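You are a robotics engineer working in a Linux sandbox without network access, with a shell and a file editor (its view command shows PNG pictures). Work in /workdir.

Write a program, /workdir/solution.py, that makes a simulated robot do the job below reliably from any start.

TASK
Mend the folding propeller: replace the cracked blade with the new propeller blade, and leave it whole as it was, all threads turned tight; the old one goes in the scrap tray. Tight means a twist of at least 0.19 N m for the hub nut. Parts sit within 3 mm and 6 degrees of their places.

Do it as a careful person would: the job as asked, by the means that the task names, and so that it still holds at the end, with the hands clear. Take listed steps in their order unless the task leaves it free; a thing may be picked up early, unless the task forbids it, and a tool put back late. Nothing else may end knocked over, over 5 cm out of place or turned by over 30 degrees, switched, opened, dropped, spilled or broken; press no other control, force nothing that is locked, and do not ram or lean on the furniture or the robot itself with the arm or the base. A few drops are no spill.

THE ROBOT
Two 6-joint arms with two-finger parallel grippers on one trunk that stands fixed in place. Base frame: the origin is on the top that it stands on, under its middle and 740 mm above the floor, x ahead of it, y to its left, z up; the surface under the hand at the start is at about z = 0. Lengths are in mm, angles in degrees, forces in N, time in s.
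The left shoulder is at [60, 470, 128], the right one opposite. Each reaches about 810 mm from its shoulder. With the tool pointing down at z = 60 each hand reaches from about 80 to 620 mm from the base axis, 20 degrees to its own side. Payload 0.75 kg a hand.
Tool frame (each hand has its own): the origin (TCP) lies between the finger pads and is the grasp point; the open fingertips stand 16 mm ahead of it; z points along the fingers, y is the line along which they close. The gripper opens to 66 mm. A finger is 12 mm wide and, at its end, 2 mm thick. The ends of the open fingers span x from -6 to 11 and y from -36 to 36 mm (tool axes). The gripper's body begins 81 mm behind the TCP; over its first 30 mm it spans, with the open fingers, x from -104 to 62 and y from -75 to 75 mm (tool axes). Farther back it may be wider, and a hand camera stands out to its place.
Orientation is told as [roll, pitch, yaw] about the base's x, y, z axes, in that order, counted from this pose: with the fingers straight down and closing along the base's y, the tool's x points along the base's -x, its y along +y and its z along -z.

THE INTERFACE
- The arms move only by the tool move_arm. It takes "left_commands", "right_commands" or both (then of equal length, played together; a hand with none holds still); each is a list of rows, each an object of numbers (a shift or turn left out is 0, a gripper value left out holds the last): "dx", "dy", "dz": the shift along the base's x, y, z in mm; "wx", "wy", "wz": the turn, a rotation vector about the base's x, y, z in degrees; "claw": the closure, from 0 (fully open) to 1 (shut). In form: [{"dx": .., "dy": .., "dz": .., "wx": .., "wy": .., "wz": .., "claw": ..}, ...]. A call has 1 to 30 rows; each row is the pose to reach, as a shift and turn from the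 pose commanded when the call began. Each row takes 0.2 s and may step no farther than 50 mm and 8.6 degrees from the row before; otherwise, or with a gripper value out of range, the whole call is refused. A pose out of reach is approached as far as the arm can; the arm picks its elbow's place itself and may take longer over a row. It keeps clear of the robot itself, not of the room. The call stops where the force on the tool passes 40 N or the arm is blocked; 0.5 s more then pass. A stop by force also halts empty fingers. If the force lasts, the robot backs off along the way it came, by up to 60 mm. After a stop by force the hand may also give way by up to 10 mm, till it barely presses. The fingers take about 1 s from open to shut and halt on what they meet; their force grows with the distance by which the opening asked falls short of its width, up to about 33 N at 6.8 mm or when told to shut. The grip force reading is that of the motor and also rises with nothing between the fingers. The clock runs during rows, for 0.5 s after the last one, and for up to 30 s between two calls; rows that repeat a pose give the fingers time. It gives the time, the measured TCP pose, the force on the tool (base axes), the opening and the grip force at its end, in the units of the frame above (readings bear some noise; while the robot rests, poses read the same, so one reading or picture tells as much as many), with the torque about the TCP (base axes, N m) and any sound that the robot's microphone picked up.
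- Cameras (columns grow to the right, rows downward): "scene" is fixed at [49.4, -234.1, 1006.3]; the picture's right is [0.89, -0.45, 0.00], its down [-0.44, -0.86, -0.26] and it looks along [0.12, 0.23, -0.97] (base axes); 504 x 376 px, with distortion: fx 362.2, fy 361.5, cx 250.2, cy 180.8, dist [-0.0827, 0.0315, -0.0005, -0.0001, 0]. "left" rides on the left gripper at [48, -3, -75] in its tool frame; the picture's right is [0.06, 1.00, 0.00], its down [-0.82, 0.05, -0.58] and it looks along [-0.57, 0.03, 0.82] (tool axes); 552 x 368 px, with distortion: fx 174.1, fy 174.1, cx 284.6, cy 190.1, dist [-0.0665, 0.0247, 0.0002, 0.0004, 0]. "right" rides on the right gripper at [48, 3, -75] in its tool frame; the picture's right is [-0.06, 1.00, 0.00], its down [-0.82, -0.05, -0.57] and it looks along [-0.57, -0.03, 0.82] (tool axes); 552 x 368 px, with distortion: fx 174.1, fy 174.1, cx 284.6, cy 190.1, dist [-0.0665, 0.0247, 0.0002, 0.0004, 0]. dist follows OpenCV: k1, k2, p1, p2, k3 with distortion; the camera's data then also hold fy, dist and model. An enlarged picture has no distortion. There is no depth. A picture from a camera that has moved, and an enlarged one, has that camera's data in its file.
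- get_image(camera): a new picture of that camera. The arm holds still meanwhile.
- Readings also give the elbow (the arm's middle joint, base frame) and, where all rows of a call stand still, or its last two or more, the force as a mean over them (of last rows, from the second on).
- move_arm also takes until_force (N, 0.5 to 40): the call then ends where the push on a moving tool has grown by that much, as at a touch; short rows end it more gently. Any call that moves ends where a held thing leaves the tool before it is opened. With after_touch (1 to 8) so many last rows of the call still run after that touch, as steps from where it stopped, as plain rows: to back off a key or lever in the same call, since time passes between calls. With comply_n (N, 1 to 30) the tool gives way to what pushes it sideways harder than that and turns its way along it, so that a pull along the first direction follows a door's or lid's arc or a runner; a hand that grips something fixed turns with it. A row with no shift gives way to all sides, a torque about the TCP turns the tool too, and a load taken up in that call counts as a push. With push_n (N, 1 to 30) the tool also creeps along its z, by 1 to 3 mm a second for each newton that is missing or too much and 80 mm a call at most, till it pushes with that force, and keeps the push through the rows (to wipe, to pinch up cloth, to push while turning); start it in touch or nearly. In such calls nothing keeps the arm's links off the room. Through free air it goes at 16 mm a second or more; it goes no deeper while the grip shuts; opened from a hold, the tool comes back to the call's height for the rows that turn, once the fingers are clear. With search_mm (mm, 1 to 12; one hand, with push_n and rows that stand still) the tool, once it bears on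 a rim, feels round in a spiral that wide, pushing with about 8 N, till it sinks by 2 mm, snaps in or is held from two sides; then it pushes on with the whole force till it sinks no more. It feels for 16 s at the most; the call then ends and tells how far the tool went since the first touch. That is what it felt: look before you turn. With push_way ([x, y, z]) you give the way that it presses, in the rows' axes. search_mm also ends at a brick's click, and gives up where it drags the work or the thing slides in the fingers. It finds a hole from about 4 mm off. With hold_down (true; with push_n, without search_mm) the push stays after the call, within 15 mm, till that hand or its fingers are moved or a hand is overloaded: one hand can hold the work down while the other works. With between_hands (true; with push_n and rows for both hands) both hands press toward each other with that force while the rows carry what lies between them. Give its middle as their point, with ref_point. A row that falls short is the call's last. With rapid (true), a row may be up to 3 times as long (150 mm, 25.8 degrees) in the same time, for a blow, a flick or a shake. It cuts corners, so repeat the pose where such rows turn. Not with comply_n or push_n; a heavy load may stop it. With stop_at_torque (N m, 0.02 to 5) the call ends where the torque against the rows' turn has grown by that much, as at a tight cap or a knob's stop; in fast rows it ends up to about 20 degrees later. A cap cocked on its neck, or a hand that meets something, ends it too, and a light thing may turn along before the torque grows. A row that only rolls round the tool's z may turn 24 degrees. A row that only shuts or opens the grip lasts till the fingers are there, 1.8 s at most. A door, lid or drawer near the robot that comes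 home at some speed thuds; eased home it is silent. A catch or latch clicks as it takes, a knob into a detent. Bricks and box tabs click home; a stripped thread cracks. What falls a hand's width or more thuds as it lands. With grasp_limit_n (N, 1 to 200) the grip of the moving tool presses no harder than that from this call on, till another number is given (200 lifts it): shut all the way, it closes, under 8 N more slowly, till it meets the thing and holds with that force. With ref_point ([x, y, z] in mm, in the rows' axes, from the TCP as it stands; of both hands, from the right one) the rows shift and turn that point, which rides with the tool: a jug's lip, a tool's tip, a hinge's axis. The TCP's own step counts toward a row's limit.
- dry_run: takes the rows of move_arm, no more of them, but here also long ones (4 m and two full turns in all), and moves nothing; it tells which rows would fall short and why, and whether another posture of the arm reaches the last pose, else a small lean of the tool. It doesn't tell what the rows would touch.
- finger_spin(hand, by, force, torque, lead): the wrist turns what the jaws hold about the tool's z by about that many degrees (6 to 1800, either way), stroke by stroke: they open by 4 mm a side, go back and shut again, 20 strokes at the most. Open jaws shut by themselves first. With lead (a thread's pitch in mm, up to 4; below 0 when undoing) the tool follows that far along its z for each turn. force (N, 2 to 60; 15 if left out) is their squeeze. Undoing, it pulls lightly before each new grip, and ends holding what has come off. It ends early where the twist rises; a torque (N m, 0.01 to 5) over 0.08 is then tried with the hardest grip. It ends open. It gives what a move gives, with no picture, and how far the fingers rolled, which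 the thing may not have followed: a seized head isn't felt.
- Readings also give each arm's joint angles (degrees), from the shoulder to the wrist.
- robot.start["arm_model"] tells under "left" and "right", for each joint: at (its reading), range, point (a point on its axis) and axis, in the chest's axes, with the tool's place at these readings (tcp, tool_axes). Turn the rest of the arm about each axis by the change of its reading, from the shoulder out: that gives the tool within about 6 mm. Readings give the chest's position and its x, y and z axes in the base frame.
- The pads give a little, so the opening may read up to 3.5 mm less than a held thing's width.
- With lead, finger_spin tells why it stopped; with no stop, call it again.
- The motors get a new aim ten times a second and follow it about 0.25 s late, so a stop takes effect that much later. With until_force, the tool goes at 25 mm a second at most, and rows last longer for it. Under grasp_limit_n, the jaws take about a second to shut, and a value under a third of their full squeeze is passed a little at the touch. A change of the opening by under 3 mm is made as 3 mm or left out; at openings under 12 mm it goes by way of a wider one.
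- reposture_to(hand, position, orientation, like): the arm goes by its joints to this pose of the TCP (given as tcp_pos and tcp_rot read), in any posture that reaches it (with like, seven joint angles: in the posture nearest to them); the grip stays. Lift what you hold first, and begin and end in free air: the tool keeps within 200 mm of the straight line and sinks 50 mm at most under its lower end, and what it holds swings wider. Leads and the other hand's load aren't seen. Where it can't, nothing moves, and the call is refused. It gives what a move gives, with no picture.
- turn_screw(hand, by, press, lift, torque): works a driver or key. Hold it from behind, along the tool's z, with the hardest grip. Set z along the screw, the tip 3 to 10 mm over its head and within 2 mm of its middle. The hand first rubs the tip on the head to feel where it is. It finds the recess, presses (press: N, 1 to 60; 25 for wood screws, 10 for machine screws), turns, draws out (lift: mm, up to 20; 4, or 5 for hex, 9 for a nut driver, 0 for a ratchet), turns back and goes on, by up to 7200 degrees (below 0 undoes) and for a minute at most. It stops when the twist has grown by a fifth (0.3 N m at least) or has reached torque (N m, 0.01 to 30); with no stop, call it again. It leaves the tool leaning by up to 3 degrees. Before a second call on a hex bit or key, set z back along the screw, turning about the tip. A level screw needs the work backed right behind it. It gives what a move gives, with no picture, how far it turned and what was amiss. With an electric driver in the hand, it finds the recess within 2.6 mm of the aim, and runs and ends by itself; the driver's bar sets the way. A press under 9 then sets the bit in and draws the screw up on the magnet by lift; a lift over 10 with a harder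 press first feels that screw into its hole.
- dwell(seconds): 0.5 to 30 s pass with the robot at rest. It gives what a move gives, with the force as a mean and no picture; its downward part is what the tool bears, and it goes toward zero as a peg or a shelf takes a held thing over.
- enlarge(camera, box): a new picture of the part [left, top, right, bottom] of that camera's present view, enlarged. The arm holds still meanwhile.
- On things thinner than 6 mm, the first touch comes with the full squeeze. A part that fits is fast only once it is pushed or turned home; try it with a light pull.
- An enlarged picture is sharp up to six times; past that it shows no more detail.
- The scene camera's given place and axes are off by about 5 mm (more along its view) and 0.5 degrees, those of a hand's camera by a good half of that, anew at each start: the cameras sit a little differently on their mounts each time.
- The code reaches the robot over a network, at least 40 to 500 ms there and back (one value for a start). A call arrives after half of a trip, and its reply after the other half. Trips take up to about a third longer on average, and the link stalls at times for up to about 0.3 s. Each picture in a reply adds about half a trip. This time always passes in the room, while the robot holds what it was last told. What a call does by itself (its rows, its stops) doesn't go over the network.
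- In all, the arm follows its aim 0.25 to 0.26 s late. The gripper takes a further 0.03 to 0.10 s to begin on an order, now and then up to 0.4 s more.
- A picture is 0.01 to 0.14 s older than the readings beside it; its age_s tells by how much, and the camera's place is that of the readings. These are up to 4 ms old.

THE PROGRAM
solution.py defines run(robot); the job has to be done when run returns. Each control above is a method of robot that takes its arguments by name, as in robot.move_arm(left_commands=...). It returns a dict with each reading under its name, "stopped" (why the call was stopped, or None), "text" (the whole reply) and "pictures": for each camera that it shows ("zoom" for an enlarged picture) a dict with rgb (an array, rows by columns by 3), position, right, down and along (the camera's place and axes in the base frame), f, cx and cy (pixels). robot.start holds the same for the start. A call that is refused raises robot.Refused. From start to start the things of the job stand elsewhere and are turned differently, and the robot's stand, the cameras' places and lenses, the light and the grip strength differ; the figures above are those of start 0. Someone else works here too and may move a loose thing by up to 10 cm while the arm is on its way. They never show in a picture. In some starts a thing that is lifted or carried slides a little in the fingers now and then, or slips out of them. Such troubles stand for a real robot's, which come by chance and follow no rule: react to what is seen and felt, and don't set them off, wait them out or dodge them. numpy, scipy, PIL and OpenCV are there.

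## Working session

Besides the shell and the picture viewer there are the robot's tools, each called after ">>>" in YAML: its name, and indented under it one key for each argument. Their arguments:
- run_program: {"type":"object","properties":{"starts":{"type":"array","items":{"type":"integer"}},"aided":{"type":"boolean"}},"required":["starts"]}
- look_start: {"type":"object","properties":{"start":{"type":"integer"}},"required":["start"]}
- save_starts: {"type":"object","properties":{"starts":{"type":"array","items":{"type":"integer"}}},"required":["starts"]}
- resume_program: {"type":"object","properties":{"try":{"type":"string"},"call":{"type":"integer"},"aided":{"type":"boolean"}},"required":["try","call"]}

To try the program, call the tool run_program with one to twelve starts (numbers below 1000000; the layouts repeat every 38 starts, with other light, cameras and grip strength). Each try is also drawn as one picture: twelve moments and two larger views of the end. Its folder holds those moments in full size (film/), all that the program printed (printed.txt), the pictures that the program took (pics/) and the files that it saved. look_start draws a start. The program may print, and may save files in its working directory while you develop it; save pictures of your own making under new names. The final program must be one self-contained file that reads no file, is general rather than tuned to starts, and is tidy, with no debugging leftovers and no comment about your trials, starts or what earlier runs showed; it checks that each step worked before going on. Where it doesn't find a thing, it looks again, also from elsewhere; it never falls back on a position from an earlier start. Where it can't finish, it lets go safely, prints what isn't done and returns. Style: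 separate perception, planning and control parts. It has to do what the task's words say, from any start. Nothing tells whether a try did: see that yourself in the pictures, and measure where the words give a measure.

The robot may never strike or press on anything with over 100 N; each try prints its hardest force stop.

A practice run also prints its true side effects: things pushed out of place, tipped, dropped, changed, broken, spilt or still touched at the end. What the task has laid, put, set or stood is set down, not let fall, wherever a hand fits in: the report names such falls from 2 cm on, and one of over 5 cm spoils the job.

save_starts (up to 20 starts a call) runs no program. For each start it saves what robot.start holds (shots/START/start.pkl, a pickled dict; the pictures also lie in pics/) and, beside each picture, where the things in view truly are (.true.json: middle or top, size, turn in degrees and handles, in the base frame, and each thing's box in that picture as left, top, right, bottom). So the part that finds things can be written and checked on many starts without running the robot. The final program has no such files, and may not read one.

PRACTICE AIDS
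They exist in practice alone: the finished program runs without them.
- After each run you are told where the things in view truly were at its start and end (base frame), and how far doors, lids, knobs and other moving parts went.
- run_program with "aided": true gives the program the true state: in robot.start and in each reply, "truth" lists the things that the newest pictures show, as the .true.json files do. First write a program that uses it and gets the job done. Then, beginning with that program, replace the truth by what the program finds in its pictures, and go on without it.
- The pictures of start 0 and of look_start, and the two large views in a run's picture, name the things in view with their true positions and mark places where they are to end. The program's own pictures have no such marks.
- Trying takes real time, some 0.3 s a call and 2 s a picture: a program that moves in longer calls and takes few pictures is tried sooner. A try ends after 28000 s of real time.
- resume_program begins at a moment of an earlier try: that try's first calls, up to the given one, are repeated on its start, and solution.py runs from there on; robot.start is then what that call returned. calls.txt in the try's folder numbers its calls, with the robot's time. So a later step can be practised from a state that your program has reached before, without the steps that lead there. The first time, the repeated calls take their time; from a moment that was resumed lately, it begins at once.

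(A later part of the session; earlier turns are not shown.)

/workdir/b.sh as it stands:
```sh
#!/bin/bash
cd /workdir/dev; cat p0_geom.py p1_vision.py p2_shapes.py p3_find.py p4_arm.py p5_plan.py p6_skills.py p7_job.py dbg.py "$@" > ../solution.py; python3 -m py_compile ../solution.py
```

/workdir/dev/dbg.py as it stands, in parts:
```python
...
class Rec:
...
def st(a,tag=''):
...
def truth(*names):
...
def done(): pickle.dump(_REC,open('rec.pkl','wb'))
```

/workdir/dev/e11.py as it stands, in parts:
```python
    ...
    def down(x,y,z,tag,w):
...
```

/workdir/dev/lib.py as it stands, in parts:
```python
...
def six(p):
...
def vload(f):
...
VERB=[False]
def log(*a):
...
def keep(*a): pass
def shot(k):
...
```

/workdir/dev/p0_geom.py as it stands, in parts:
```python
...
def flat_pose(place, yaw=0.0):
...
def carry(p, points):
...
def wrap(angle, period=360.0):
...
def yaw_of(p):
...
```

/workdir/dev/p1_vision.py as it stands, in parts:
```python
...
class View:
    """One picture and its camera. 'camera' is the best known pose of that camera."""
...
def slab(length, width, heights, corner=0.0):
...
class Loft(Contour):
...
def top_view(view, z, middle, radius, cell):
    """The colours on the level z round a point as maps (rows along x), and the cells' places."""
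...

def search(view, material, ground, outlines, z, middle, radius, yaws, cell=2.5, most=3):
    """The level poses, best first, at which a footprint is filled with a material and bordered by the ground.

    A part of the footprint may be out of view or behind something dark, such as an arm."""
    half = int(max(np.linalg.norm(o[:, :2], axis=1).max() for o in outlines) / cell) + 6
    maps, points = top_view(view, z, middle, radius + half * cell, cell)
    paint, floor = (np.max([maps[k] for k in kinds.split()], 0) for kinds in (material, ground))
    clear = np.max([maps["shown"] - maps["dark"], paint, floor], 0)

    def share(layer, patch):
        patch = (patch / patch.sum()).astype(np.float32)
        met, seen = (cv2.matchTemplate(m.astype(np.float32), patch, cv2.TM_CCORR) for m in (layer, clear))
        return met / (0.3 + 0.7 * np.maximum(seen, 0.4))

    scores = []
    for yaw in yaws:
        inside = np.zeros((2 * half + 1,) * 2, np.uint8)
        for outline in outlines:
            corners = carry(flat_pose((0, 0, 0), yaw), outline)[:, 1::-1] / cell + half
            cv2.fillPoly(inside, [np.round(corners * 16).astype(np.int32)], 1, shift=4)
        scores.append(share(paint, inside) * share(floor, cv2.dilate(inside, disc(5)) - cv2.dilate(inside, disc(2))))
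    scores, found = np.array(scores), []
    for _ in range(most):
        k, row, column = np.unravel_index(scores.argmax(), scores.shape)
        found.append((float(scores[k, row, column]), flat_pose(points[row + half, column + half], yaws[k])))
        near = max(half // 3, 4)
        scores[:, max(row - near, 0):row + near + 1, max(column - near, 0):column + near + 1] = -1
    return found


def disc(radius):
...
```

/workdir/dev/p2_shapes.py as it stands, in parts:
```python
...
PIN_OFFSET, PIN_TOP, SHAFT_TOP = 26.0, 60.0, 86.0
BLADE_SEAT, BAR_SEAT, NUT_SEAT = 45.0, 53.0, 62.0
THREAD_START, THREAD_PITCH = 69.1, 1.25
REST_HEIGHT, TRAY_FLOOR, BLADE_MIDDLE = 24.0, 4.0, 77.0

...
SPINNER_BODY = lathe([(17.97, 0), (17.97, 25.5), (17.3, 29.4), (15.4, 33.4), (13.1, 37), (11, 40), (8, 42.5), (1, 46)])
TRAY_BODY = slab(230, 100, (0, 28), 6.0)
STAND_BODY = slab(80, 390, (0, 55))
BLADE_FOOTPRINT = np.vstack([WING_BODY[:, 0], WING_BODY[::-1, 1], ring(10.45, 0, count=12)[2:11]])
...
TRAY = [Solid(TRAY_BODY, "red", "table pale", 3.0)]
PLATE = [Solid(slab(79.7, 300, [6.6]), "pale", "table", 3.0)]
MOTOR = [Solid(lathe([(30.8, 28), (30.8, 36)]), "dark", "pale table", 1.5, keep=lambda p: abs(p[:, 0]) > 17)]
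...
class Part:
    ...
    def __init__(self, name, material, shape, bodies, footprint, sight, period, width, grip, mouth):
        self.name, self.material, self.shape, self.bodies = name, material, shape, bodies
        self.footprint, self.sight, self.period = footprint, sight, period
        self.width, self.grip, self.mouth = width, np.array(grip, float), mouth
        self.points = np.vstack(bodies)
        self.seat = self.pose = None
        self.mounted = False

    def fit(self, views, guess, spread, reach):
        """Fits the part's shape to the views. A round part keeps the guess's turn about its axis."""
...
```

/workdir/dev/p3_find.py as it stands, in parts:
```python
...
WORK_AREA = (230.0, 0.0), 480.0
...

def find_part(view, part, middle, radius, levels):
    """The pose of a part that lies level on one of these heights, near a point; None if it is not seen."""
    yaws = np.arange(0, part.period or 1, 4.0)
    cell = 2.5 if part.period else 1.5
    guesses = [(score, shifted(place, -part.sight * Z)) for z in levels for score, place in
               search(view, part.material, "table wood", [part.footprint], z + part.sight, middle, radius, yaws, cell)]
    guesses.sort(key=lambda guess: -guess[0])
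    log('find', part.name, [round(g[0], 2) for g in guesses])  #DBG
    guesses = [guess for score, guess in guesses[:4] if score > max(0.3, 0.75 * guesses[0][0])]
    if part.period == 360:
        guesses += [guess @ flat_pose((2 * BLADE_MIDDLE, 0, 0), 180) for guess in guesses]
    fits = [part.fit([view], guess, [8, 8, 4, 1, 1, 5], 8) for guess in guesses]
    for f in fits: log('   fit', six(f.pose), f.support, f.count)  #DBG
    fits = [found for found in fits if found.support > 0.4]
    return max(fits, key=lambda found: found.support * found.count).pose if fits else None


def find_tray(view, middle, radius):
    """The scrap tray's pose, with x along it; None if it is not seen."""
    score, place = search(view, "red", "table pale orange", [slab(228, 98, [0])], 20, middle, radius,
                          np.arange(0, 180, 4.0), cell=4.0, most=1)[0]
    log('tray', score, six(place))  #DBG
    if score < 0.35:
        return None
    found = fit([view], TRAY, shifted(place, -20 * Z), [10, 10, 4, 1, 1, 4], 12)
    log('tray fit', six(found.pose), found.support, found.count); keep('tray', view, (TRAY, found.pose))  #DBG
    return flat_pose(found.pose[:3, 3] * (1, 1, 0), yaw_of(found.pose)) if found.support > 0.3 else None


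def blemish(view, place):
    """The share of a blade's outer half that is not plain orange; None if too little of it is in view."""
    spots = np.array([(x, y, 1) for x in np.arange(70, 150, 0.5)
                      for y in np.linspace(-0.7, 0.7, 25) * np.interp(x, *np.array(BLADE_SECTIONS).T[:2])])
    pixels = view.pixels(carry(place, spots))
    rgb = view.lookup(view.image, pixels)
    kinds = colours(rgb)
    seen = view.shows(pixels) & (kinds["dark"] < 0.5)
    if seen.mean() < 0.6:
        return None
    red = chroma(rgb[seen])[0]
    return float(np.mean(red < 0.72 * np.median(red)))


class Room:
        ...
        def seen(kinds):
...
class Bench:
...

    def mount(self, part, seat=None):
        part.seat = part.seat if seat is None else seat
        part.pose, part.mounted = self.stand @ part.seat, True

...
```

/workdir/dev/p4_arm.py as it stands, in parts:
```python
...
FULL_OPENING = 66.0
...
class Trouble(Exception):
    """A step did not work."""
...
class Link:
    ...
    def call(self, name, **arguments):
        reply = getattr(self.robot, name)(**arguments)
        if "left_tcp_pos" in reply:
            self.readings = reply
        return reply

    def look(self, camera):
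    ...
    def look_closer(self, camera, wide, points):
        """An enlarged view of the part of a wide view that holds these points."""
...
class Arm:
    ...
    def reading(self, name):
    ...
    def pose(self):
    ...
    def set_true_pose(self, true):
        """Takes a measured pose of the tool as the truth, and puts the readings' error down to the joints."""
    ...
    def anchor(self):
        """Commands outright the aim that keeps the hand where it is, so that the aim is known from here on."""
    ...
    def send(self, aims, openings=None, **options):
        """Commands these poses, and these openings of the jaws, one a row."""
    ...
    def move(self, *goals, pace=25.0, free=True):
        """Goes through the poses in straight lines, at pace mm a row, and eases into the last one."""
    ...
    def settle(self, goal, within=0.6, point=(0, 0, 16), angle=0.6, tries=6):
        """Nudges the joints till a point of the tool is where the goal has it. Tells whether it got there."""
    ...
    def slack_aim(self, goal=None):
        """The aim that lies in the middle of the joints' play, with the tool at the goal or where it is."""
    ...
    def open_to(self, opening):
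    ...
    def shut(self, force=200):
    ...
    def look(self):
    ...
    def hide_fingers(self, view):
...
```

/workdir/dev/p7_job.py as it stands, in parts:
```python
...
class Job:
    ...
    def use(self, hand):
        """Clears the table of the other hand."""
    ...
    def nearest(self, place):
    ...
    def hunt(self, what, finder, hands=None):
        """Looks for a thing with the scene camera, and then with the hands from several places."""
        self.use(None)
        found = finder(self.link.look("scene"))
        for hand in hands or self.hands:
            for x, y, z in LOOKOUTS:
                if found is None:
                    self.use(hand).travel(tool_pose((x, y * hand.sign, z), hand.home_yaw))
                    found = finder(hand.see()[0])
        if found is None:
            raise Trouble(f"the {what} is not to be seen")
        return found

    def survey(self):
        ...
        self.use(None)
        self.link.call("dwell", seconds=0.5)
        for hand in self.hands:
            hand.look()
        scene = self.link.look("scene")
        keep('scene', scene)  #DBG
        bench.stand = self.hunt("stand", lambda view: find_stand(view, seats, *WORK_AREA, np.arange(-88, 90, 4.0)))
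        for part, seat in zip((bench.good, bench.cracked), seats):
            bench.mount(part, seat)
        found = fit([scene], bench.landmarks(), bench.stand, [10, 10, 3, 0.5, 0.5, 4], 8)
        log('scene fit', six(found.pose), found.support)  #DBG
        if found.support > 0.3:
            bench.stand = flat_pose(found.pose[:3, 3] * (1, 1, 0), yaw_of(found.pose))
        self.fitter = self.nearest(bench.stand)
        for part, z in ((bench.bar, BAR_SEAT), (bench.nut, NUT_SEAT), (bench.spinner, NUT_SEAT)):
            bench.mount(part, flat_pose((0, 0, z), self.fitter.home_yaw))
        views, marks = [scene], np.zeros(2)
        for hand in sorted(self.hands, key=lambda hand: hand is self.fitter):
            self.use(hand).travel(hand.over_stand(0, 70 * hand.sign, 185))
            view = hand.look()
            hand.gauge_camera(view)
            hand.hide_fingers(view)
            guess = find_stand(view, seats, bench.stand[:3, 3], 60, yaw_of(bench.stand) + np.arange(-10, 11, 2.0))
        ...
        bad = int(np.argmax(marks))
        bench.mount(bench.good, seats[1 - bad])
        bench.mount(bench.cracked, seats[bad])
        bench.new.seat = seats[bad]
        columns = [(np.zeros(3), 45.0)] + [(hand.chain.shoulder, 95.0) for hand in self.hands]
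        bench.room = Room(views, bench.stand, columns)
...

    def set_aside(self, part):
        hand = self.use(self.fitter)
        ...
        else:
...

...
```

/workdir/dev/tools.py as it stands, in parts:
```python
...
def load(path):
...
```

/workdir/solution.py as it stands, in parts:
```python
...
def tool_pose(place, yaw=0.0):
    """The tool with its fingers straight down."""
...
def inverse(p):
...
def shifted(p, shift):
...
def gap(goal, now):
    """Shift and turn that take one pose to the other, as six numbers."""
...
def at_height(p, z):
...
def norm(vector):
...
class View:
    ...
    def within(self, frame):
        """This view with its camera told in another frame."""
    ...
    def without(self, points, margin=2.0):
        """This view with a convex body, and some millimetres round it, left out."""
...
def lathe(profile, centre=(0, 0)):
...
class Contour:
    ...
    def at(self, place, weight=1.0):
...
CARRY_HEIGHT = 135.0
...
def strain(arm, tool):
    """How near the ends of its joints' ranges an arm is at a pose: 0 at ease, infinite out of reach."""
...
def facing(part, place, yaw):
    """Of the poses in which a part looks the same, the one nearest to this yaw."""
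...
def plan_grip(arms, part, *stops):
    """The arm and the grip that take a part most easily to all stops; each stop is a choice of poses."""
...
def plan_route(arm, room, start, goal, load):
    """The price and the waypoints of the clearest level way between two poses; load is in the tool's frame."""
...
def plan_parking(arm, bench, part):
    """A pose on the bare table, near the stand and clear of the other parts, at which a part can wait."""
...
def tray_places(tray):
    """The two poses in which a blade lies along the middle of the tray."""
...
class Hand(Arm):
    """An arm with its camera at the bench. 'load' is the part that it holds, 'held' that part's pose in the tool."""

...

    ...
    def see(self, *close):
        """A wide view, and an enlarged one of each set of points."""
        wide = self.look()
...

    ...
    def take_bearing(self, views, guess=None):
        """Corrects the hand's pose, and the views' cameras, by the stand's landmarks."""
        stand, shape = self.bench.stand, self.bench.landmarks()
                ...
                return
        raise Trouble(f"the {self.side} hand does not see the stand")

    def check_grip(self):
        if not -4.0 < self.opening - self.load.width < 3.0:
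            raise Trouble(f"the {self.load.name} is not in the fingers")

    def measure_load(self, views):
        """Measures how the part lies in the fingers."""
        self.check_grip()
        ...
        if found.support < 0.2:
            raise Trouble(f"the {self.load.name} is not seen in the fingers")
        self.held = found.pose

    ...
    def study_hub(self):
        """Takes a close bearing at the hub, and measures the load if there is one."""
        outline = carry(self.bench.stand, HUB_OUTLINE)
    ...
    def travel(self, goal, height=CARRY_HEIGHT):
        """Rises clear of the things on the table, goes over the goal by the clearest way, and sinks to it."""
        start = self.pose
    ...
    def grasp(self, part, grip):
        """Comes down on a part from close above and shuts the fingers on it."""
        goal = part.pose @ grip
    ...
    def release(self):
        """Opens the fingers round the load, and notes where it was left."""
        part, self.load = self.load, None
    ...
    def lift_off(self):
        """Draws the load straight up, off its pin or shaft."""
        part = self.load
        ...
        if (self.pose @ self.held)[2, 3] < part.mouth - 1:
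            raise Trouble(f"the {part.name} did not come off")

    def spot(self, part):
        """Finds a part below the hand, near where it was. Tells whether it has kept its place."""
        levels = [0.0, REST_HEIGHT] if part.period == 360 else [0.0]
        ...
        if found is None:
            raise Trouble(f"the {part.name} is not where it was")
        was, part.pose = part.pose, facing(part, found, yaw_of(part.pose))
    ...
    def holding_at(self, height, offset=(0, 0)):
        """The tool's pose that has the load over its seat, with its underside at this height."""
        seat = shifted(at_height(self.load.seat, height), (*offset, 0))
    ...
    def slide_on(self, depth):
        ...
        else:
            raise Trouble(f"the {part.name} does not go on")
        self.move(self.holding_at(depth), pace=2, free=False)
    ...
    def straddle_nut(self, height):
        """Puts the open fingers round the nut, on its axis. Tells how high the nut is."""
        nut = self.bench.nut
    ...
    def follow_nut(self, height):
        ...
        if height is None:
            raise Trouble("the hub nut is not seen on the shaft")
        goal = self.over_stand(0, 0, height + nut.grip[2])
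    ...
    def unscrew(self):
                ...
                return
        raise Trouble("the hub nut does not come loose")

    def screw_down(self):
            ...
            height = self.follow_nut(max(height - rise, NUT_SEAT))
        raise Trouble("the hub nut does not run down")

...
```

```bash
cd /workdir/dev; python3 - <<'EOF'
s=open('p1_vision.py').read()
old=s[s.index("    scores = []\n    for yaw in yaws:"):s.index("    for _ in range(most):")]
new='''    scores = np.array([share(paint, inside) * share(floor, cv2.dilate(inside, disc(5)) - cv2.dilate(inside, disc(2)))
                       for inside in stencils(outlines, yaws, half, cell)])
    found = []
'''
s=s.replace(old,new)
s=s.replace('''def search(view, material,''','''def stencils(outlines, yaws, half, cell):
    """A footprint drawn on a map's grid, once for each yaw."""
    for yaw in yaws:
        inside = np.zeros((2 * half + 1,) * 2, np.uint8)
        for outline in outlines:
            corners = carry(flat_pose((0, 0, 0), yaw), outline)[:, 1::-1] / cell + half
            cv2.fillPoly(inside, [np.round(corners * 16).astype(np.int32)], 1, shift=4)
        yield inside


def search(view, material,''')
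open('p1_vision.py','w').write(s)
s=open('p3_find.py').read()
old=s[s.index("def find_tray"):s.index("def blemish")]
new='''def find_tray(view, middle, radius):
    """The scrap tray's pose, with x along it; None unless a side and an end of it are seen."""
    cell, half, yaws = 4.0, 33, np.arange(0, 180, 3.0)
    maps, points = top_view(view, TRAY_RIM - 4, middle, radius + half * cell, cell)
    evidence = (maps["red"] - maps["table"]).astype(np.float32)
    scores = np.array([cv2.matchTemplate(evidence, inside.astype(np.float32), cv2.TM_CCORR) / inside.sum()
                       for inside in stencils([slab(230, 100, [0])], yaws, half, cell)])
    k, row, column = np.unravel_index(scores.argmax(), scores.shape)
    guess = flat_pose(points[row + half, column + half] * (1, 1, 0), yaws[k])
    found = fit([view], TRAY, guess, [10, 10, 2, 1, 1, 4], 14)
    log('tray', scores.max(), six(guess), six(found.pose), found.support, found.count, found.doubt); keep('tray', view, (TRAY, found.pose))  #DBG
    if scores.max() < 0.15 or found.support < 0.4 or found.doubt[:2].max() > 4:
        return None
    return flat_pose(found.pose[:3, 3] * (1, 1, 0), yaw_of(found.pose))


'''
s=s.replace(old,new)
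open('p3_find.py','w').write(s)
s=open('p2_shapes.py').read()
s=s.replace("REST_HEIGHT, TRAY_FLOOR, BLADE_MIDDLE = 24.0, 4.0, 77.0","REST_HEIGHT, TRAY_FLOOR, TRAY_RIM, BLADE_MIDDLE = 24.0, 4.0, 28.0, 77.0")
s=s.replace("slab(230, 100, (0, 28), 6.0)","slab(230, 100, (0, TRAY_RIM), 6.0)")
open('p2_shapes.py','w').write(s)
EOF
cat > t3.py <<'EOF'
exec(open('/workdir/dev/lib.py').read())
import time
VERB[0]=True
for r,m in ((3,(247,-273)),(34,(297,-372)),(28,(195,-254))):
    v,_=vload(glob.glob(f'/workdir/runs/019_start{r}/v*_trayview.pkl')[0]); print(r,m); find_tray(v,m,130)
VERB[0]=False
for k in sorted(map(int,os.listdir('/workdir/shots'))):
    s,T=shot(k); v=View(s['pictures']['scene']); t0=time.time()
    p=find_tray(v,*WORK_AREA); t=T.get('scrap tray')
    if p is None or t is None: VERB[0]=True; find_tray(v,*WORK_AREA); VERB[0]=False
    print(k,None if p is None else (six(p)[:2]-(t['centre'][:2] if t else 0),round(wrap(yaw_of(p)-(t['yaw'] if t else 0)-90,180),1)),t and t['centre'],round(time.time()-t0,1))
EOF
python3 t3.py
```

```text
3 (247, -273)
tray 0.37342635096489246 [ 259. -261.    0.    0.    0.   18.] [ 252.06 -260.92   -0.17    0.03    0.02   16.75] 0.9622641509433962 51 [1.93 0.96 1.98 1.   0.98 0.61]
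34 (297, -372)
tray 0.3380675978491677 [ 341. -356.    0.    0.    0.    6.] [ 340.45 -352.35   -0.08   -0.      0.09    8.51] 0.9433962264150944 50 [9.89 1.84 1.99 1.   0.99 0.56]
28 (195, -254)
tray 0.3717732912133097 [ 195. -250.    0.    0.    0.   27.] [ 192.29 -246.67   -0.1     0.4     0.36   26.16] 0.9365079365079365 59 [1.8  0.68 1.97 0.98 0.85 0.57]
0 (array([ 1.26, -5.95]), 0.1) [170.0, -275.0, 14.0] 0.2
1 (array([-4.11, -4.57]), 0.5) [130.0, -250.0, 14.0] 0.1
2 (array([-3.59, 17.98]), 0.4) [143.0, -276.0, 14.0] 0.1
3 (array([ 4.77, 11.74]), -1.0) [247.0, -273.0, 14.0] 0.1
4 (array([-6.41,  4.35]), -0.7) [227.0, -221.0, 14.0] 0.1
5 (array([ 8.71, -2.76]), 0.9) [144.0, -268.0, 14.0] 0.1
6 (array([1.33, 6.41]), -0.8) [254.0, -230.0, 14.0] 0.1
7 (array([12.81,  0.01]), 0.2) [293.0, -344.0, 14.0] 0.1
tray 0.9689123826570789 [222.   0.   0.   0.   0. 102.] [225.4   -2.89  -1.82   0.44  -0.83 103.46] 0.5914893617021276 139 [1.48 2.03 1.85 0.35 0.68 0.28]
8 (array([225.4 ,  -2.89]), 13.5) None 0.3
9 (array([6.95, 7.06]), -0.5) [246.0, -296.0, 14.0] 0.1
10 (array([0.43, 0.64]), 1.1) [301.0, -392.0, 14.0] 0.1
11 (array([ 3.42, -1.4 ]), -0.3) [189.0, -308.0, 14.0] 0.1
12 (array([ 2.66, -4.73]), -1.1) [178.0, -285.0, 14.0] 0.1
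13 (array([-0.8 ,  3.44]), -0.1) [174.0, -297.0, 14.0] 0.1
14 (array([ 4.48, -0.95]), -0.1) [132.0, -268.0, 14.0] 0.1
15 (array([ 4.81, -3.23]), 0.8) [262.0, -284.0, 14.0] 0.1
16 (array([5.47, 6.08]), -0.7) [171.0, -297.0, 14.0] 0.1
17 (array([10.73,  9.85]), 1.9) [203.0, -288.0, 14.0] 0.1
18 (array([3.11, 0.86]), 0.2) [213.0, -131.0, 14.0] 0.1
19 (array([ 0.2 , -2.75]), -0.4) [196.0, -237.0, 14.0] 0.1
20 (array([ 4.03, -2.69]), -0.7) [219.0, -286.0, 14.0] 0.1
21 (array([0.97, 3.61]), -0.5) [169.0, -260.0, 14.0] 0.1
22 (array([4.77, 0.75]), -0.2) [295.0, -371.0, 14.0] 0.1
23 (array([ 6.12, -6.63]), 0.6) [151.0, -243.0, 14.0] 0.1
24 (array([ -0.44, -12.27]), -0.5) [202.0, -266.0, 14.0] 0.1
25 (array([ 3.67, 16.24]), -1.3) [202.0, -215.0, 14.0] 0.1
26 (array([-14.15,  19.45]), 0.3) [305.0, -289.0, 14.0] 0.1
27 (array([ 5.49, -6.3 ]), 0.0) [305.0, -270.0, 14.0] 0.1
28 (array([-1.72,  5.36]), 0.3) [195.0, -254.0, 14.0] 0.1
29 (array([-5.31, -4.31]), -0.8) [245.0, -279.0, 14.0] 0.1
30 (array([4.11, 5.6 ]), -0.5) [185.0, -233.0, 14.0] 0.1
31 (array([7.73, 7.61]), -0.4) [249.0, -296.0, 14.0] 0.1
32 (array([-9.48,  1.05]), -0.1) [196.0, -214.0, 14.0] 0.1
33 (array([-7.41,  9.66]), -0.4) [272.0, -392.0, 14.0] 0.1
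34 (array([-7.74,  8.46]), -1.8) [297.0, -372.0, 14.0] 0.1
35 (array([ 5.26, 15.21]), 0.2) [313.0, -246.0, 14.0] 0.1
36 (array([2.17, 0.13]), -1.8) [188.0, -273.0, 14.0] 0.1
37 (array([ 5.28, -0.35]), 0.5) [308.0, -267.0, 14.0] 0.1
38 (array([-4.13,  9.03]), -0.1) [170.0, -275.0, 14.0] 0.1
39 (array([ 5.86, 13.52]), 1.4) [130.0, -250.0, 14.0] 0.2
```

```bash
cd /workdir/dev; python3 - <<'EOF'
s=open('p3_find.py').read()
old=s[s.index("    def mount(self, part"):]
new='''    def mount(self, part, height=None):
        """Notes that a part is on its pin or shaft: seated, or else at this height."""
        part.pose = self.stand @ (part.seat if height is None else at_height(part.seat, height))
        part.mounted = True

    def landmarks(self):
        """The stand's shape, with the parts that are on it."""
        return PLATE + MOTOR + [part.shape[0].at(inverse(self.stand) @ part.pose, 0.25) for part in self.parts
                                if part.mounted and part.period]

    def clear(self, view, part):
        """A view without the stand, and without the other parts that are of this part's colour."""
        view = view.without(carry(self.stand, STAND_BODY), 0)
        for other in self.parts:
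            if other is not part and other.pose is not None and other.material == part.material:
                view = view.without(carry(other.pose, other.points), 4)
        return view


def in_tray(tray, place):
    """Whether a blade at this pose lies within the tray's walls."""
    inside = np.abs(carry(inverse(tray) @ place, BLADE_FOOTPRINT)).max(0)
    return bool(np.all(inside < TRAY_BODY.max(0)))
'''
s=s.replace(old,new)
s=s.replace('''search(view, part.material, "table wood", [part.footprint], z + part.sight, middle, radius, yaws, cell)]''',
'''search(view, part.material, "table wood red", [part.footprint], z + part.sight, middle, radius, yaws,
                      cell)]''')
s=s.replace('''def find_part(view, part, middle, radius, levels):
    """The pose of a part that lies level on one of these heights, near a point; None if it is not seen."""''',
'''def find_part(view, part, middle, radius):
    """The pose of a part that lies level near a point; None if it is not seen."""
    levels = [TRAY_FLOOR, REST_HEIGHT] if part.period == 360 else [0.0]''')
open('p3_find.py','w').write(s)

s=open('p4_arm.py').read()
s=s.replace('''        reply = getattr(self.robot, name)(**arguments)
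''','''        try:
            reply = getattr(self.robot, name)(**arguments)
        except self.robot.Refused as refusal:
            raise Trouble(f"{name} was refused: {refusal}") from refusal
''')
open('p4_arm.py','w').write(s)
EOF
cat > p6_skills.py <<'EOF'


# ============================================================================
# Control: what a hand can do
# ============================================================================

HUB_OUTLINE = lathe([(33, 38), (14, 85)])
STROKE = 143.0
DOUBLE_STROKE_LEAD = 2 * STROKE / 360 * THREAD_PITCH
# Twists as the wrist reads them, in N m; its own friction adds about 0.05.
SNUG_TWIST, ENOUGH_TWIST, FULL_TWIST = 0.16, 0.29, 0.34


class Hand(Arm):
    """An arm with its camera at the bench. 'load' is the part that it holds, 'held' that part's pose in the tool."""

    def __init__(self, link, side, bench):
        super().__init__(link, side)
        self.bench, self.load, self.held = bench, None, None
        self.home_yaw = -90.0 * self.sign
        self.rest_pose = tool_pose((330, 470 * self.sign, 270))

    # --- Seeing ---

    def see(self, *close):
        """A wide view, and an enlarged one of each set of points."""
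        wide = self.look()
        views = [wide] + [self.link.look_closer(self.side, wide, points) for points in close]
        for view in views:
            self.hide_fingers(view)
        return views

    def past_load(self, view):
        for body in self.load.bodies if self.load else []:
            view = view.without(carry(self.load_pose, body))
        return view

    def take_bearing(self, views, guess=None):
        """Corrects the hand's pose, and the views' cameras, by the stand's landmarks."""
        stand, shape = self.bench.stand, self.bench.landmarks()
        clear = [self.past_load(view) for view in views]
        near, far = ([3, 3, 3, 1, 1, 1], 5), ([15, 15, 15, 4, 4, 4], 14)
        for spread, reach in (near, far) if guess is None else (far,):
            found = fit(clear, shape, stand if guess is None else guess, spread, reach)
            log('bearing', gap(stand @ inverse(found.pose) @ self.pose, self.pose), found.support, found.count, found.doubt); keep('bearing', clear[-1], (shape, found.pose))  #DBG
            if found.count > 70 and found.support > 0.3:
                correction = stand @ inverse(found.pose)
                self.set_true_pose(correction @ self.pose)
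                for view in views:
                    view.camera = correction @ view.camera
                return
        raise Trouble(f"the {self.side} hand does not see the stand")

    @property
    def load_pose(self):
        return self.pose @ self.held

    def has_grip(self):
        return -4.0 < self.opening - self.load.width < 3.0

    def check_grip(self):
        if not self.has_grip():
            raise Trouble(f"the {self.load.name} is not in the fingers")

    def measure_load(self, views):
        """Measures how the part lies in the fingers."""
        self.check_grip()
        views = [view.within(self.pose) for view in views]
        found = self.load.fit(views, self.held, [3, 1, 3, 1, 4 if self.load.period else 1.5, 1], 5)
        log('load', self.load.name, six(found.pose), gap(found.pose, self.held), found.support, found.count, found.doubt); keep('load', views[-1], (self.load.shape, found.pose)); truth(self.load.name)  #DBG
        if found.support < 0.2:
            raise Trouble(f"the {self.load.name} is not seen in the fingers")
        self.held = found.pose

    def load_outline(self):
        return carry(self.load_pose, self.load.bodies[0])

    def study_hub(self):
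        """Takes a close bearing at the hub, and measures the load if there is one."""
        outline = carry(self.bench.stand, HUB_OUTLINE)
        views = self.see(np.vstack([outline, self.load_outline()]) if self.load else outline)
        if self.load:
            self.measure_load(views)
        self.take_bearing(views)
        return views

    def measure_seat(self, part, views, *heights):
        """A part's pose on the stand, if it is on its pin or shaft near one of these heights; else None."""
        seat = self.bench.stand @ part.seat
        fits = [part.fit(views, at_height(seat, height), [0.3, 0.3, 4, 0.7, 0.7, 2], 5) for height in heights]
        found = max(fits, key=lambda found: found.count)
        log('seat', part.name, heights, gap(found.pose, at_height(seat, 0)), found.support, found.count); keep('seat', views[-1], (part.shape, found.pose))  #DBG
        return found.pose if found.support > 0.2 and norm(gap(found.pose, seat)[:2]) < 2.5 else None

    def spot(self, part):
        """Finds a part below the hand, near where it was. Tells whether it has kept its place."""
        view = self.bench.clear(self.see()[0], part)
        keep('clear', view)  #DBG
        found = find_part(view, part, part.pose[:3, 3], 170 if part.period == 360 else 130)
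        if found is None:
            raise Trouble(f"the {part.name} is not where it was")
        was, part.pose = part.pose, facing(part, found, yaw_of(part.pose))
        return norm(gap(part.pose, was)[:2]) < 20 and norm(gap(part.pose, was)[3:]) < 15

    def look_over(self, part):
        self.open_to(FULL_OPENING)
        middle = carry(part.pose, part.points.mean(0))
        self.travel(tool_pose((*middle[:2], CARRY_HEIGHT), self.home_yaw))
        self.spot(part)

    def look_on_stand(self, part):
        """Tells whether a part is on its pin or shaft, and notes how high."""
        self.open_to(FULL_OPENING)
        self.travel(self.over_stand(0, part.seat[1, 3], CARRY_HEIGHT + 10))
        self.take_bearing(self.see())
        place = self.measure_seat(part, self.study_hub(), *np.arange(part.seat[2, 3], part.mouth, 6.0))
        if place is not None:
            self.bench.mount(part, max(place[2, 3], part.seat[2, 3]))
        return place is not None

    # --- Going about ---

    def travel(self, goal, height=CARRY_HEIGHT):
        """Rises clear of the things on the table, goes over the goal by the clearest way, and sinks to it."""
        start = self.pose
        if norm(gap(goal, start)[:2]) < 15 and norm(gap(goal, start)[3:]) < 20:
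            return self.move(goal, pace=12)
        ends = [at_height(p, max(p[2, 3], height)) for p in (start, goal)]
        route = plan_route(self, self.bench.room, *ends, self.load_points())[1] if self.bench.room else ends[1:]
        self.move(ends[0], *route, goal)

    def load_points(self):
        return carry(self.held, self.load.points[::6]) if self.load else np.zeros((0, 3))

    def retire(self):
        if norm(gap(self.rest_pose, self.pose)[:3]) > 40:
            self.travel(self.rest_pose)

    def over_stand(self, x, y, z):
        return self.bench.stand @ tool_pose((x, y, z), self.home_yaw)

    def come_free(self):
        """After a trouble: keeps a load that is free and firmly held, else opens; then rises straight up."""
        self.anchor()
        part = self.load
        if part and (part.mounted or not self.has_grip()):
            self.load, part.lost = None, True
            part.pose = self.pose @ self.held
        if not self.load and self.opening < FULL_OPENING - 4:
            self.open_to(max(self.opening, part.width if part else 0) + 14)
        if self.pose[2, 3] < CARRY_HEIGHT - 5:
            self.move(at_height(self.pose, CARRY_HEIGHT), pace=4, free=False)

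    # --- Taking and leaving ---

    def grasp(self, part, grip):
        """Comes down on a part from close above and shuts the fingers on it."""
        goal = part.pose @ grip
        self.move(shifted(goal, 12 * Z), pace=10)
        self.settle(shifted(goal, 12 * Z), 1.5, angle=1.0, tries=2)
        self.move(goal, pace=4)
        self.settle(goal, 1.0, angle=1.0, tries=4)
        self.close_on(part)

    def close_on(self, part):
        self.send([self.slack_aim()])
        self.load, self.held = part, inverse(self.pose) @ part.pose
        self.shut()
        self.held = inverse(self.pose) @ part.pose
        self.held[1, 3] = 0.0
        st(self, 'shut on ' + part.name)  #DBG
        self.check_grip()

    def release(self):
        """Opens the fingers round the load, and notes where it was left."""
        part = self.load
        part.pose, self.load = self.load_pose, None
        self.send([self.slack_aim()])
        self.open_to(part.width + 16)
        self.move(shifted(self.pose, 35 * Z), pace=8)

    def take_from_stand(self, part, grip):
        self.open_to(part.width + 18)
        above = shifted(part.pose @ grip, 32 * Z)
        self.travel(at_height(above, max(above[2, 3], CARRY_HEIGHT)))
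        self.take_bearing(self.see())
        self.move(above, pace=12)
        self.study_hub()
        self.grasp(part, grip)
        self.lift_off()

    def lift_off(self):
        """Draws the load straight up, off its pin or shaft."""
        part = self.load
        self.move(shifted(self.pose, (part.mouth + 4 - self.load_pose[2, 3]) * Z), pace=3, free=False)
        st(self, 'lifted')  #DBG
        part.mounted = False
        self.study_hub()
        if self.load_pose[2, 3] < part.mouth - 1:
            raise Trouble(f"the {part.name} did not come off")

    def take_from_table(self, part, grip):
        self.open_to(FULL_OPENING)
        part.lost = True
        for _ in range(3):
            self.travel(shifted(part.pose @ grip, 65 * Z))
            if self.spot(part):
                break
        self.open_to(part.width + 20)
        self.move(shifted(part.pose @ grip, 30 * Z), pace=10)
        views = self.see(carry(part.pose, 1.6 * part.bodies[0]))
        found = part.fit(views, part.pose, [4, 4, 3, 1.5, 1.5, 3], 7)
        log('close', part.name, six(found.pose), gap(found.pose, part.pose), found.support, found.count, found.doubt); keep('close', views[-1], (part.shape, found.pose))  #DBG
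        if found.support < 0.4:
            raise Trouble(f"the {part.name} is not where it was")
        part.pose = found.pose
        self.grasp(part, grip)
        part.lost = False
        self.move(shifted(self.pose, 20 * Z), pace=5, free=False)
        self.measure_load(self.see(self.load_outline()))

    def put_down(self, place):
        self.travel(shifted(place, 25 * Z) @ inverse(self.held))
        self.measure_load(self.see(self.load_outline()))
        self.move(shifted(place, 6 * Z) @ inverse(self.held), pace=8)
        self.move(shifted(place, -2.5 * Z) @ inverse(self.held), pace=2.5, free=False)
        st(self, 'down')  #DBG
        self.check_grip()
        self.release()

    def spot_tray(self):
        """Carries the blade to beside the tray, where it does not hide it. Tells where the tray is, or None."""
        start, tray = at_height(self.pose, CARRY_HEIGHT), self.bench.tray
        goals = [at_height(place @ pose((-55, side, 0)) @ inverse(self.held), CARRY_HEIGHT)
                 for place in tray_places(tray) if np.isfinite(strain(self, place @ inverse(self.held)))
                 for side in (-70, 70)]
        if not goals:
            raise Trouble("the scrap tray is out of reach")
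        self.travel(min(goals, key=lambda goal: plan_route(self, self.bench.room, start, goal, self.load_points())[0]))
        return find_tray(self.past_load(self.see()[0]), tray[:3, 3], 130)

    # --- Fitting ---

    def holding_at(self, height, offset=(0, 0)):
        """The tool's pose that has the load over its seat, with its underside at this height."""
        seat = shifted(at_height(self.load.seat, height), (*offset, 0))
        return self.bench.stand @ seat @ inverse(self.held)

    def load_miss(self, height, offset=(0, 0)):
        return gap(self.holding_at(height, offset) @ self.held, self.load_pose)

    def line_up(self, height, offset):
        for _ in range(4):
            self.settle(self.holding_at(height, offset), 0.4, self.held[:3, 3], 0.8)
            self.study_hub()
            miss = self.load_miss(height, offset)
            log('line up', miss)  #DBG
            if norm(miss[:2]) < 0.6 and abs(miss[2]) < 1.5 and norm(miss[3:]) < 2:
                return

    def slide_on(self):
        """Brings the load over its pin or shaft, and some millimetres down it."""
        part = self.load
        self.travel(self.holding_at(SHAFT_TOP + 14))
        self.study_hub()
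        self.move(self.holding_at(part.mouth + 6), pace=6)
        self.study_hub()
        for offset in [(0, 0), (0, 0), (0, 1), (0, -1), (1, 0), (-1, 0)]:
            self.move(self.holding_at(part.mouth + 2.5, offset), pace=2)
            self.line_up(part.mouth + 2.5, offset)
            self.move(self.holding_at(part.mouth - 5, offset), pace=1.2, free=False)
            self.study_hub()
            miss = self.load_miss(part.mouth - 5)
            st(self, 'slid'); log('   miss', miss)  #DBG
            if miss[2] > -2.5 and norm(miss[:2]) < 3:
                return
            self.move(self.holding_at(part.mouth + 4), pace=2, free=False)
        raise Trouble(f"the {part.name} does not go on")

    def press_home(self, height, most):
        """Pushes the load down to this height, aiming up to 'most' mm beyond it."""
        for beyond in np.arange(2, most + 1, 3):
            self.move(self.holding_at(height - beyond), pace=2, free=False)
            st(self, 'pressed'); log('   miss', self.load_miss(height))  #DBG
            self.check_grip()
            if self.load_pose[2, 3] < height + 1.2 and (most < 10 or self.link.readings.get("heard")):
                return
        if self.load_pose[2, 3] > height + 2.5:
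            raise Trouble(f"the {self.load.name} does not go down to its seat")

    def check_seat(self, part, height, slack):
        """Makes sure that a part that was let go sits at this height, within the slack, and points the right way."""
        part.lost = True
        place = self.measure_seat(part, self.study_hub(), height)
        if place is None or abs(place[2, 3] - height) > slack or abs(gap(place, self.bench.stand @ part.seat)[5]) > 4:
            raise Trouble(f"the {part.name} is not on its seat")
        self.bench.mount(part, height)
        part.lost = False

    # --- Turning the nut ---

    def nut_grip(self, rise=0.0):
        return self.over_stand(0, 0, self.nut_height + self.bench.nut.grip[2] + rise)

    @property
    def nut_height(self):
        return self.bench.nut.pose[2, 3]

    def rolled(self, aim, angle):
        """An aim with the wrist rolled this far, in the way in which it has room."""
        return aim @ flat_pose((0, 0, 0), -self.sign * angle)

    def straddle_nut(self):
        """Puts the open fingers round the nut, on its axis."""
        self.open_to(self.bench.nut.width + 18)
        self.travel(self.nut_grip(30))
        self.study_hub()
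        self.move(self.nut_grip(1), pace=5)
        self.follow_nut(0.0)

    def follow_nut(self, rise):
        """Measures the nut's height, which has changed by about this much, and brings the fingers level with it."""
        nut = self.bench.nut
        place = self.measure_seat(nut, self.study_hub(), np.clip(self.nut_height + rise, NUT_SEAT, THREAD_START))
        if place is None:
            raise Trouble("the hub nut is not seen on the shaft")
        self.bench.mount(nut, place[2, 3])
        self.settle(self.nut_grip(), 2.0, angle=1.2, tries=3)

    def spin_nut(self, way):
        """Two quick strokes on the nut; way is +1 to undo it, -1 to run it down. Tells how far it rose."""
        start, opened = self.nut_height, self.bench.nut.width + 10
        aim = self.slack_aim(self.nut_grip(way * DOUBLE_STROKE_LEAD / 2))
        self.send([aim])
        out = [self.rolled(aim, STROKE * k / 6) for k in range(7)]
        shut_out = way == self.sign
        aims = out + out[::-1] if shut_out else out[1:] + out[::-1] + out[:1]
        openings = [0.0] * 7 + [opened] * 7 if shut_out else [opened] * 6 + [0.0] * 7 + [opened]
        self.send(aims * 2, openings * 2)
        st(self, 'strokes')  #DBG
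        self.follow_nut(way * DOUBLE_STROKE_LEAD)
        return self.nut_height - start

    def twist_nut(self):
        """One slow clockwise stroke, which ends once the nut is tight. Tells the hardest twist that it held."""
        opened, aim = self.bench.nut.width + 10, self.slack_aim(self.nut_grip())
        start, end = (STROKE, 0.0) if self.sign > 0 else (0.0, STROKE)
        self.send([aim] + [self.rolled(aim, start * k / 6) for k in range(1, 7)], [opened] * 7)
        self.shut()
        angle, twists = start, [0.0, 0.0]
        while angle != end and min(twists[-2:]) < FULL_TWIST:
            step = 14.0 if max(twists[-2:]) < SNUG_TWIST else 4.0 if twists[-1] < FULL_TWIST else 1.0
            angle += np.clip(end - angle, -step, step)
            self.send([self.rolled(aim, angle)] * 2)
            twists.append(self.reading("torque")[2])
            if max(twists) > ENOUGH_TWIST and max(twists[-3:]) < max(twists) - 0.05:
                break
        log('twists', np.array(twists), 'w', self.opening)  #DBG
        self.open_to(opened)
        self.send([self.rolled(aim, angle * k / 6) for k in range(5, -1, -1)])
        self.follow_nut(-abs(angle - start) / 360 * THREAD_PITCH)
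        return max(map(min, zip(twists, twists[1:])))

    def unscrew(self):
        self.straddle_nut()
        for _ in range(14):
            if self.spin_nut(1) < DOUBLE_STROKE_LEAD / 2 and self.nut_height > THREAD_START - 1.2:
                return
        raise Trouble("the hub nut does not come loose")

    def screw_tight(self):
        self.straddle_nut()
        for _ in range(14):
            if self.nut_height < NUT_SEAT + 1.1:
                break
            self.spin_nut(-1)
        else:
            raise Trouble("the hub nut does not run down")
        for _ in range(6):
            if self.twist_nut() > ENOUGH_TWIST and self.nut_height < NUT_SEAT + 1.0:
                return
        raise Trouble("the hub nut does not come tight")
EOF
python3 - <<'EOF'
s=open('/workdir/dev/p2_shapes.py').read()
s=s.replace("        self.mounted = False\n","        self.mounted = self.lost = False\n")
open('/workdir/dev/p2_shapes.py','w').write(s)
s=open('/workdir/dev/p7_job.py').read()
s=s.replace("found = finder(hand.see()[0])","found = finder(hand.past_load(hand.see()[0]))")
s=s.replace("""            bench.mount(part, seat)
        found = fit""","""            part.seat = seat
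            bench.mount(part)
        found = fit""")
s=s.replace("""            bench.mount(part, flat_pose((0, 0, z), self.fitter.home_yaw))
""","""            part.seat = flat_pose((0, 0, z), self.fitter.home_yaw)
        for part in (bench.good, bench.cracked, bench.bar, bench.nut, bench.spinner):
            bench.mount(part)
""")
s=s.replace("""        bench.mount(bench.good, seats[1 - bad])
        bench.mount(bench.cracked, seats[bad])
        bench.new.seat = seats[bad]
""","""        bench.good.seat, bench.cracked.seat, bench.new.seat = seats[1 - bad], seats[bad], seats[bad]
        bench.mount(bench.good)
        bench.mount(bench.cracked)
""")
s=s[:s.index("    def set_aside(self, part):")]+'''    def holder(self, part):
        return next((hand for hand in self.hands if hand.load is part), None)

    def locate(self, part):
        """Finds a part whose place is in doubt: on the stand, near where it was, or anywhere on the table."""
        bench = self.bench
        part.mounted = False
        if part.pose is not None:
            if norm(gap(part.pose, bench.stand @ part.seat)[:2]) < 25 and self.use(self.fitter).look_on_stand(part):
                part.lost = False
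                return
            try:
                self.use(self.nearest(part.pose)).look_over(part)
                part.lost = False
                return
            except Trouble as trouble:
                print(f"Looking further: {trouble}.")
        part.pose = self.hunt(part.name, lambda view: find_part(bench.clear(view, part), part, *WORK_AREA))
        self.use(self.nearest(part.pose)).look_over(part)
        part.lost = False

    def take(self, part, places):
        """Gives the hand that holds a part; first takes it, by a grip that serves for one of these places."""
        if not self.holder(part):
            if part.lost or part.pose is None:
                self.locate(part)
            if part.period == 360:
                hand, grip = plan_grip(self.hands, part, [part.pose], places)
            else:
                hand, grip = self.fitter, tool_pose(part.grip)
                part.pose = facing(part, part.pose, yaw_of(self.bench.stand @ part.seat))
            if not part.mounted:
                self.use(hand).take_from_table(part, grip)
            elif part is self.bench.nut:
                self.use(hand).unscrew()
                hand.close_on(part)
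                hand.lift_off()
            else:
                self.use(hand).take_from_stand(part, grip)
        return self.use(self.holder(part))

    def set_aside(self, part):
        hand = self.take(part, [])
        hand.put_down(plan_parking(hand, self.bench, part))

    def find_tray(self):
        self.bench.tray = self.hunt("scrap tray", lambda view: find_tray(view, *WORK_AREA), self.hands[::-1])

    def scrap(self):
        bench, part = self.bench, self.bench.cracked
        if not self.holder(part):
            self.find_tray()
        hand = self.take(part, tray_places(bench.tray))
        for _ in range(4):
            was, bench.tray = bench.tray, self.use(hand).spot_tray()
            if bench.tray is None:
                self.find_tray()
            elif norm(gap(bench.tray, was)[:2]) < 40:
                break
        hand.put_down(min(tray_places(bench.tray), key=lambda place: norm(gap(place, hand.load_pose)[3:])))
        part.lost = True
        hand.open_to(FULL_OPENING)
        hand.travel(at_height(part.pose @ pose(-30 * X) @ inverse(hand.held), CARRY_HEIGHT + 30))
        view = hand.see()[0]
        tray, found = find_tray(view, bench.tray[:3, 3], 130), part.fit([view], part.pose, [5, 5, 3, 2, 2, 3], 10)
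        log('in tray', six(found.pose), gap(found.pose, part.pose), found.support, found.count); keep('intray', view, (part.shape, found.pose))  #DBG
        if tray is None or found.support < 0.4 or not in_tray(tray, found.pose):
            raise Trouble("the cracked blade is not seen in the tray")
        bench.tray, part.pose, part.lost = tray, found.pose, False

    def fit_part(self, part, height, push, slack):
        """Puts a part on the stand at this height. push: how far the aim may go beyond; slack: the miss allowed."""
        hand = self.take(part, [self.bench.stand @ part.seat])
        hand.slide_on()
        hand.press_home(height, push)
        hand.release()
        hand.check_seat(part, height, slack)

    def steps(self):
        bench = self.bench
        return [("look the propeller over", self.survey),
                ("take the spinner off", lambda: self.set_aside(bench.spinner)),
                ("take the hub nut off", lambda: self.set_aside(bench.nut)),
                ("take the clamp bar off", lambda: self.set_aside(bench.bar)),
                ("put the cracked blade in the scrap tray", self.scrap),
                ("fit the new blade", lambda: self.fit_part(bench.new, BLADE_SEAT, 5, 5.0)),
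                ("fit the clamp bar", lambda: self.fit_part(bench.bar, BAR_SEAT, 8, 1.5)),
                ("start the hub nut", lambda: self.fit_part(bench.nut, THREAD_START, 5, 2.0)),
                ("turn the hub nut tight", lambda: self.use(self.fitter).screw_tight()),
                ("press the spinner on", lambda: self.fit_part(bench.spinner, NUT_SEAT, 20, 1.5))]

    def attempt(self, name, step):
        """Tries a step a few times. Tells whether it worked."""
        for _ in range(5):
            try:
                step()
                return True
            except Trouble as trouble:
                print(f"Could not {name}: {trouble}.")
                log('TROUBLE', trouble, _T[0]); truth('')  #DBG
            for hand in self.hands:
                try:
                    hand.come_free()
                except Trouble as trouble:
                    print(f"While backing away: {trouble}.")
        return False

    def let_go(self):
        for hand in self.hands:
            if hand.load:
                self.use(hand).put_down(plan_parking(hand, self.bench, hand.load))

    def run(self):
        steps = self.steps()
        log('=====', steps[0][0], _T[0])  #DBG
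        while steps and self.attempt(*steps[0]):
            steps.pop(0)
            log('=====', steps[0][0] if steps else 'end', _T[0])  #DBG
        self.attempt("let go", self.let_go)
        self.attempt("clear the hands", lambda: self.use(None))
        print("Not done: " + "; ".join(name for name, _ in steps) + "." if steps else "The propeller is mended.")


def run(robot):
    robot = Rec(robot)  #DBG
    Job(robot).run()
'''
open('/workdir/dev/p7_job.py','w').write(s)
s=open('/workdir/dev/dbg.py').read()
s+='''
_run=run
def run(robot):
    try: _run(robot)
    except Exception:
        log(traceback.format_exc()); print(traceback.format_exc())
    finally: done()
'''
open('/workdir/dev/dbg.py','w').write(s)
EOF
cd ..; ./b.sh; python3 -m pyflakes solution.py 2>/dev/null | head; df -h /workdir | tail -1; du -sh runs/019_start8
```

```text
/dev/vda        252G  3.4G   78G   5% /
218M	runs/019_start8
```

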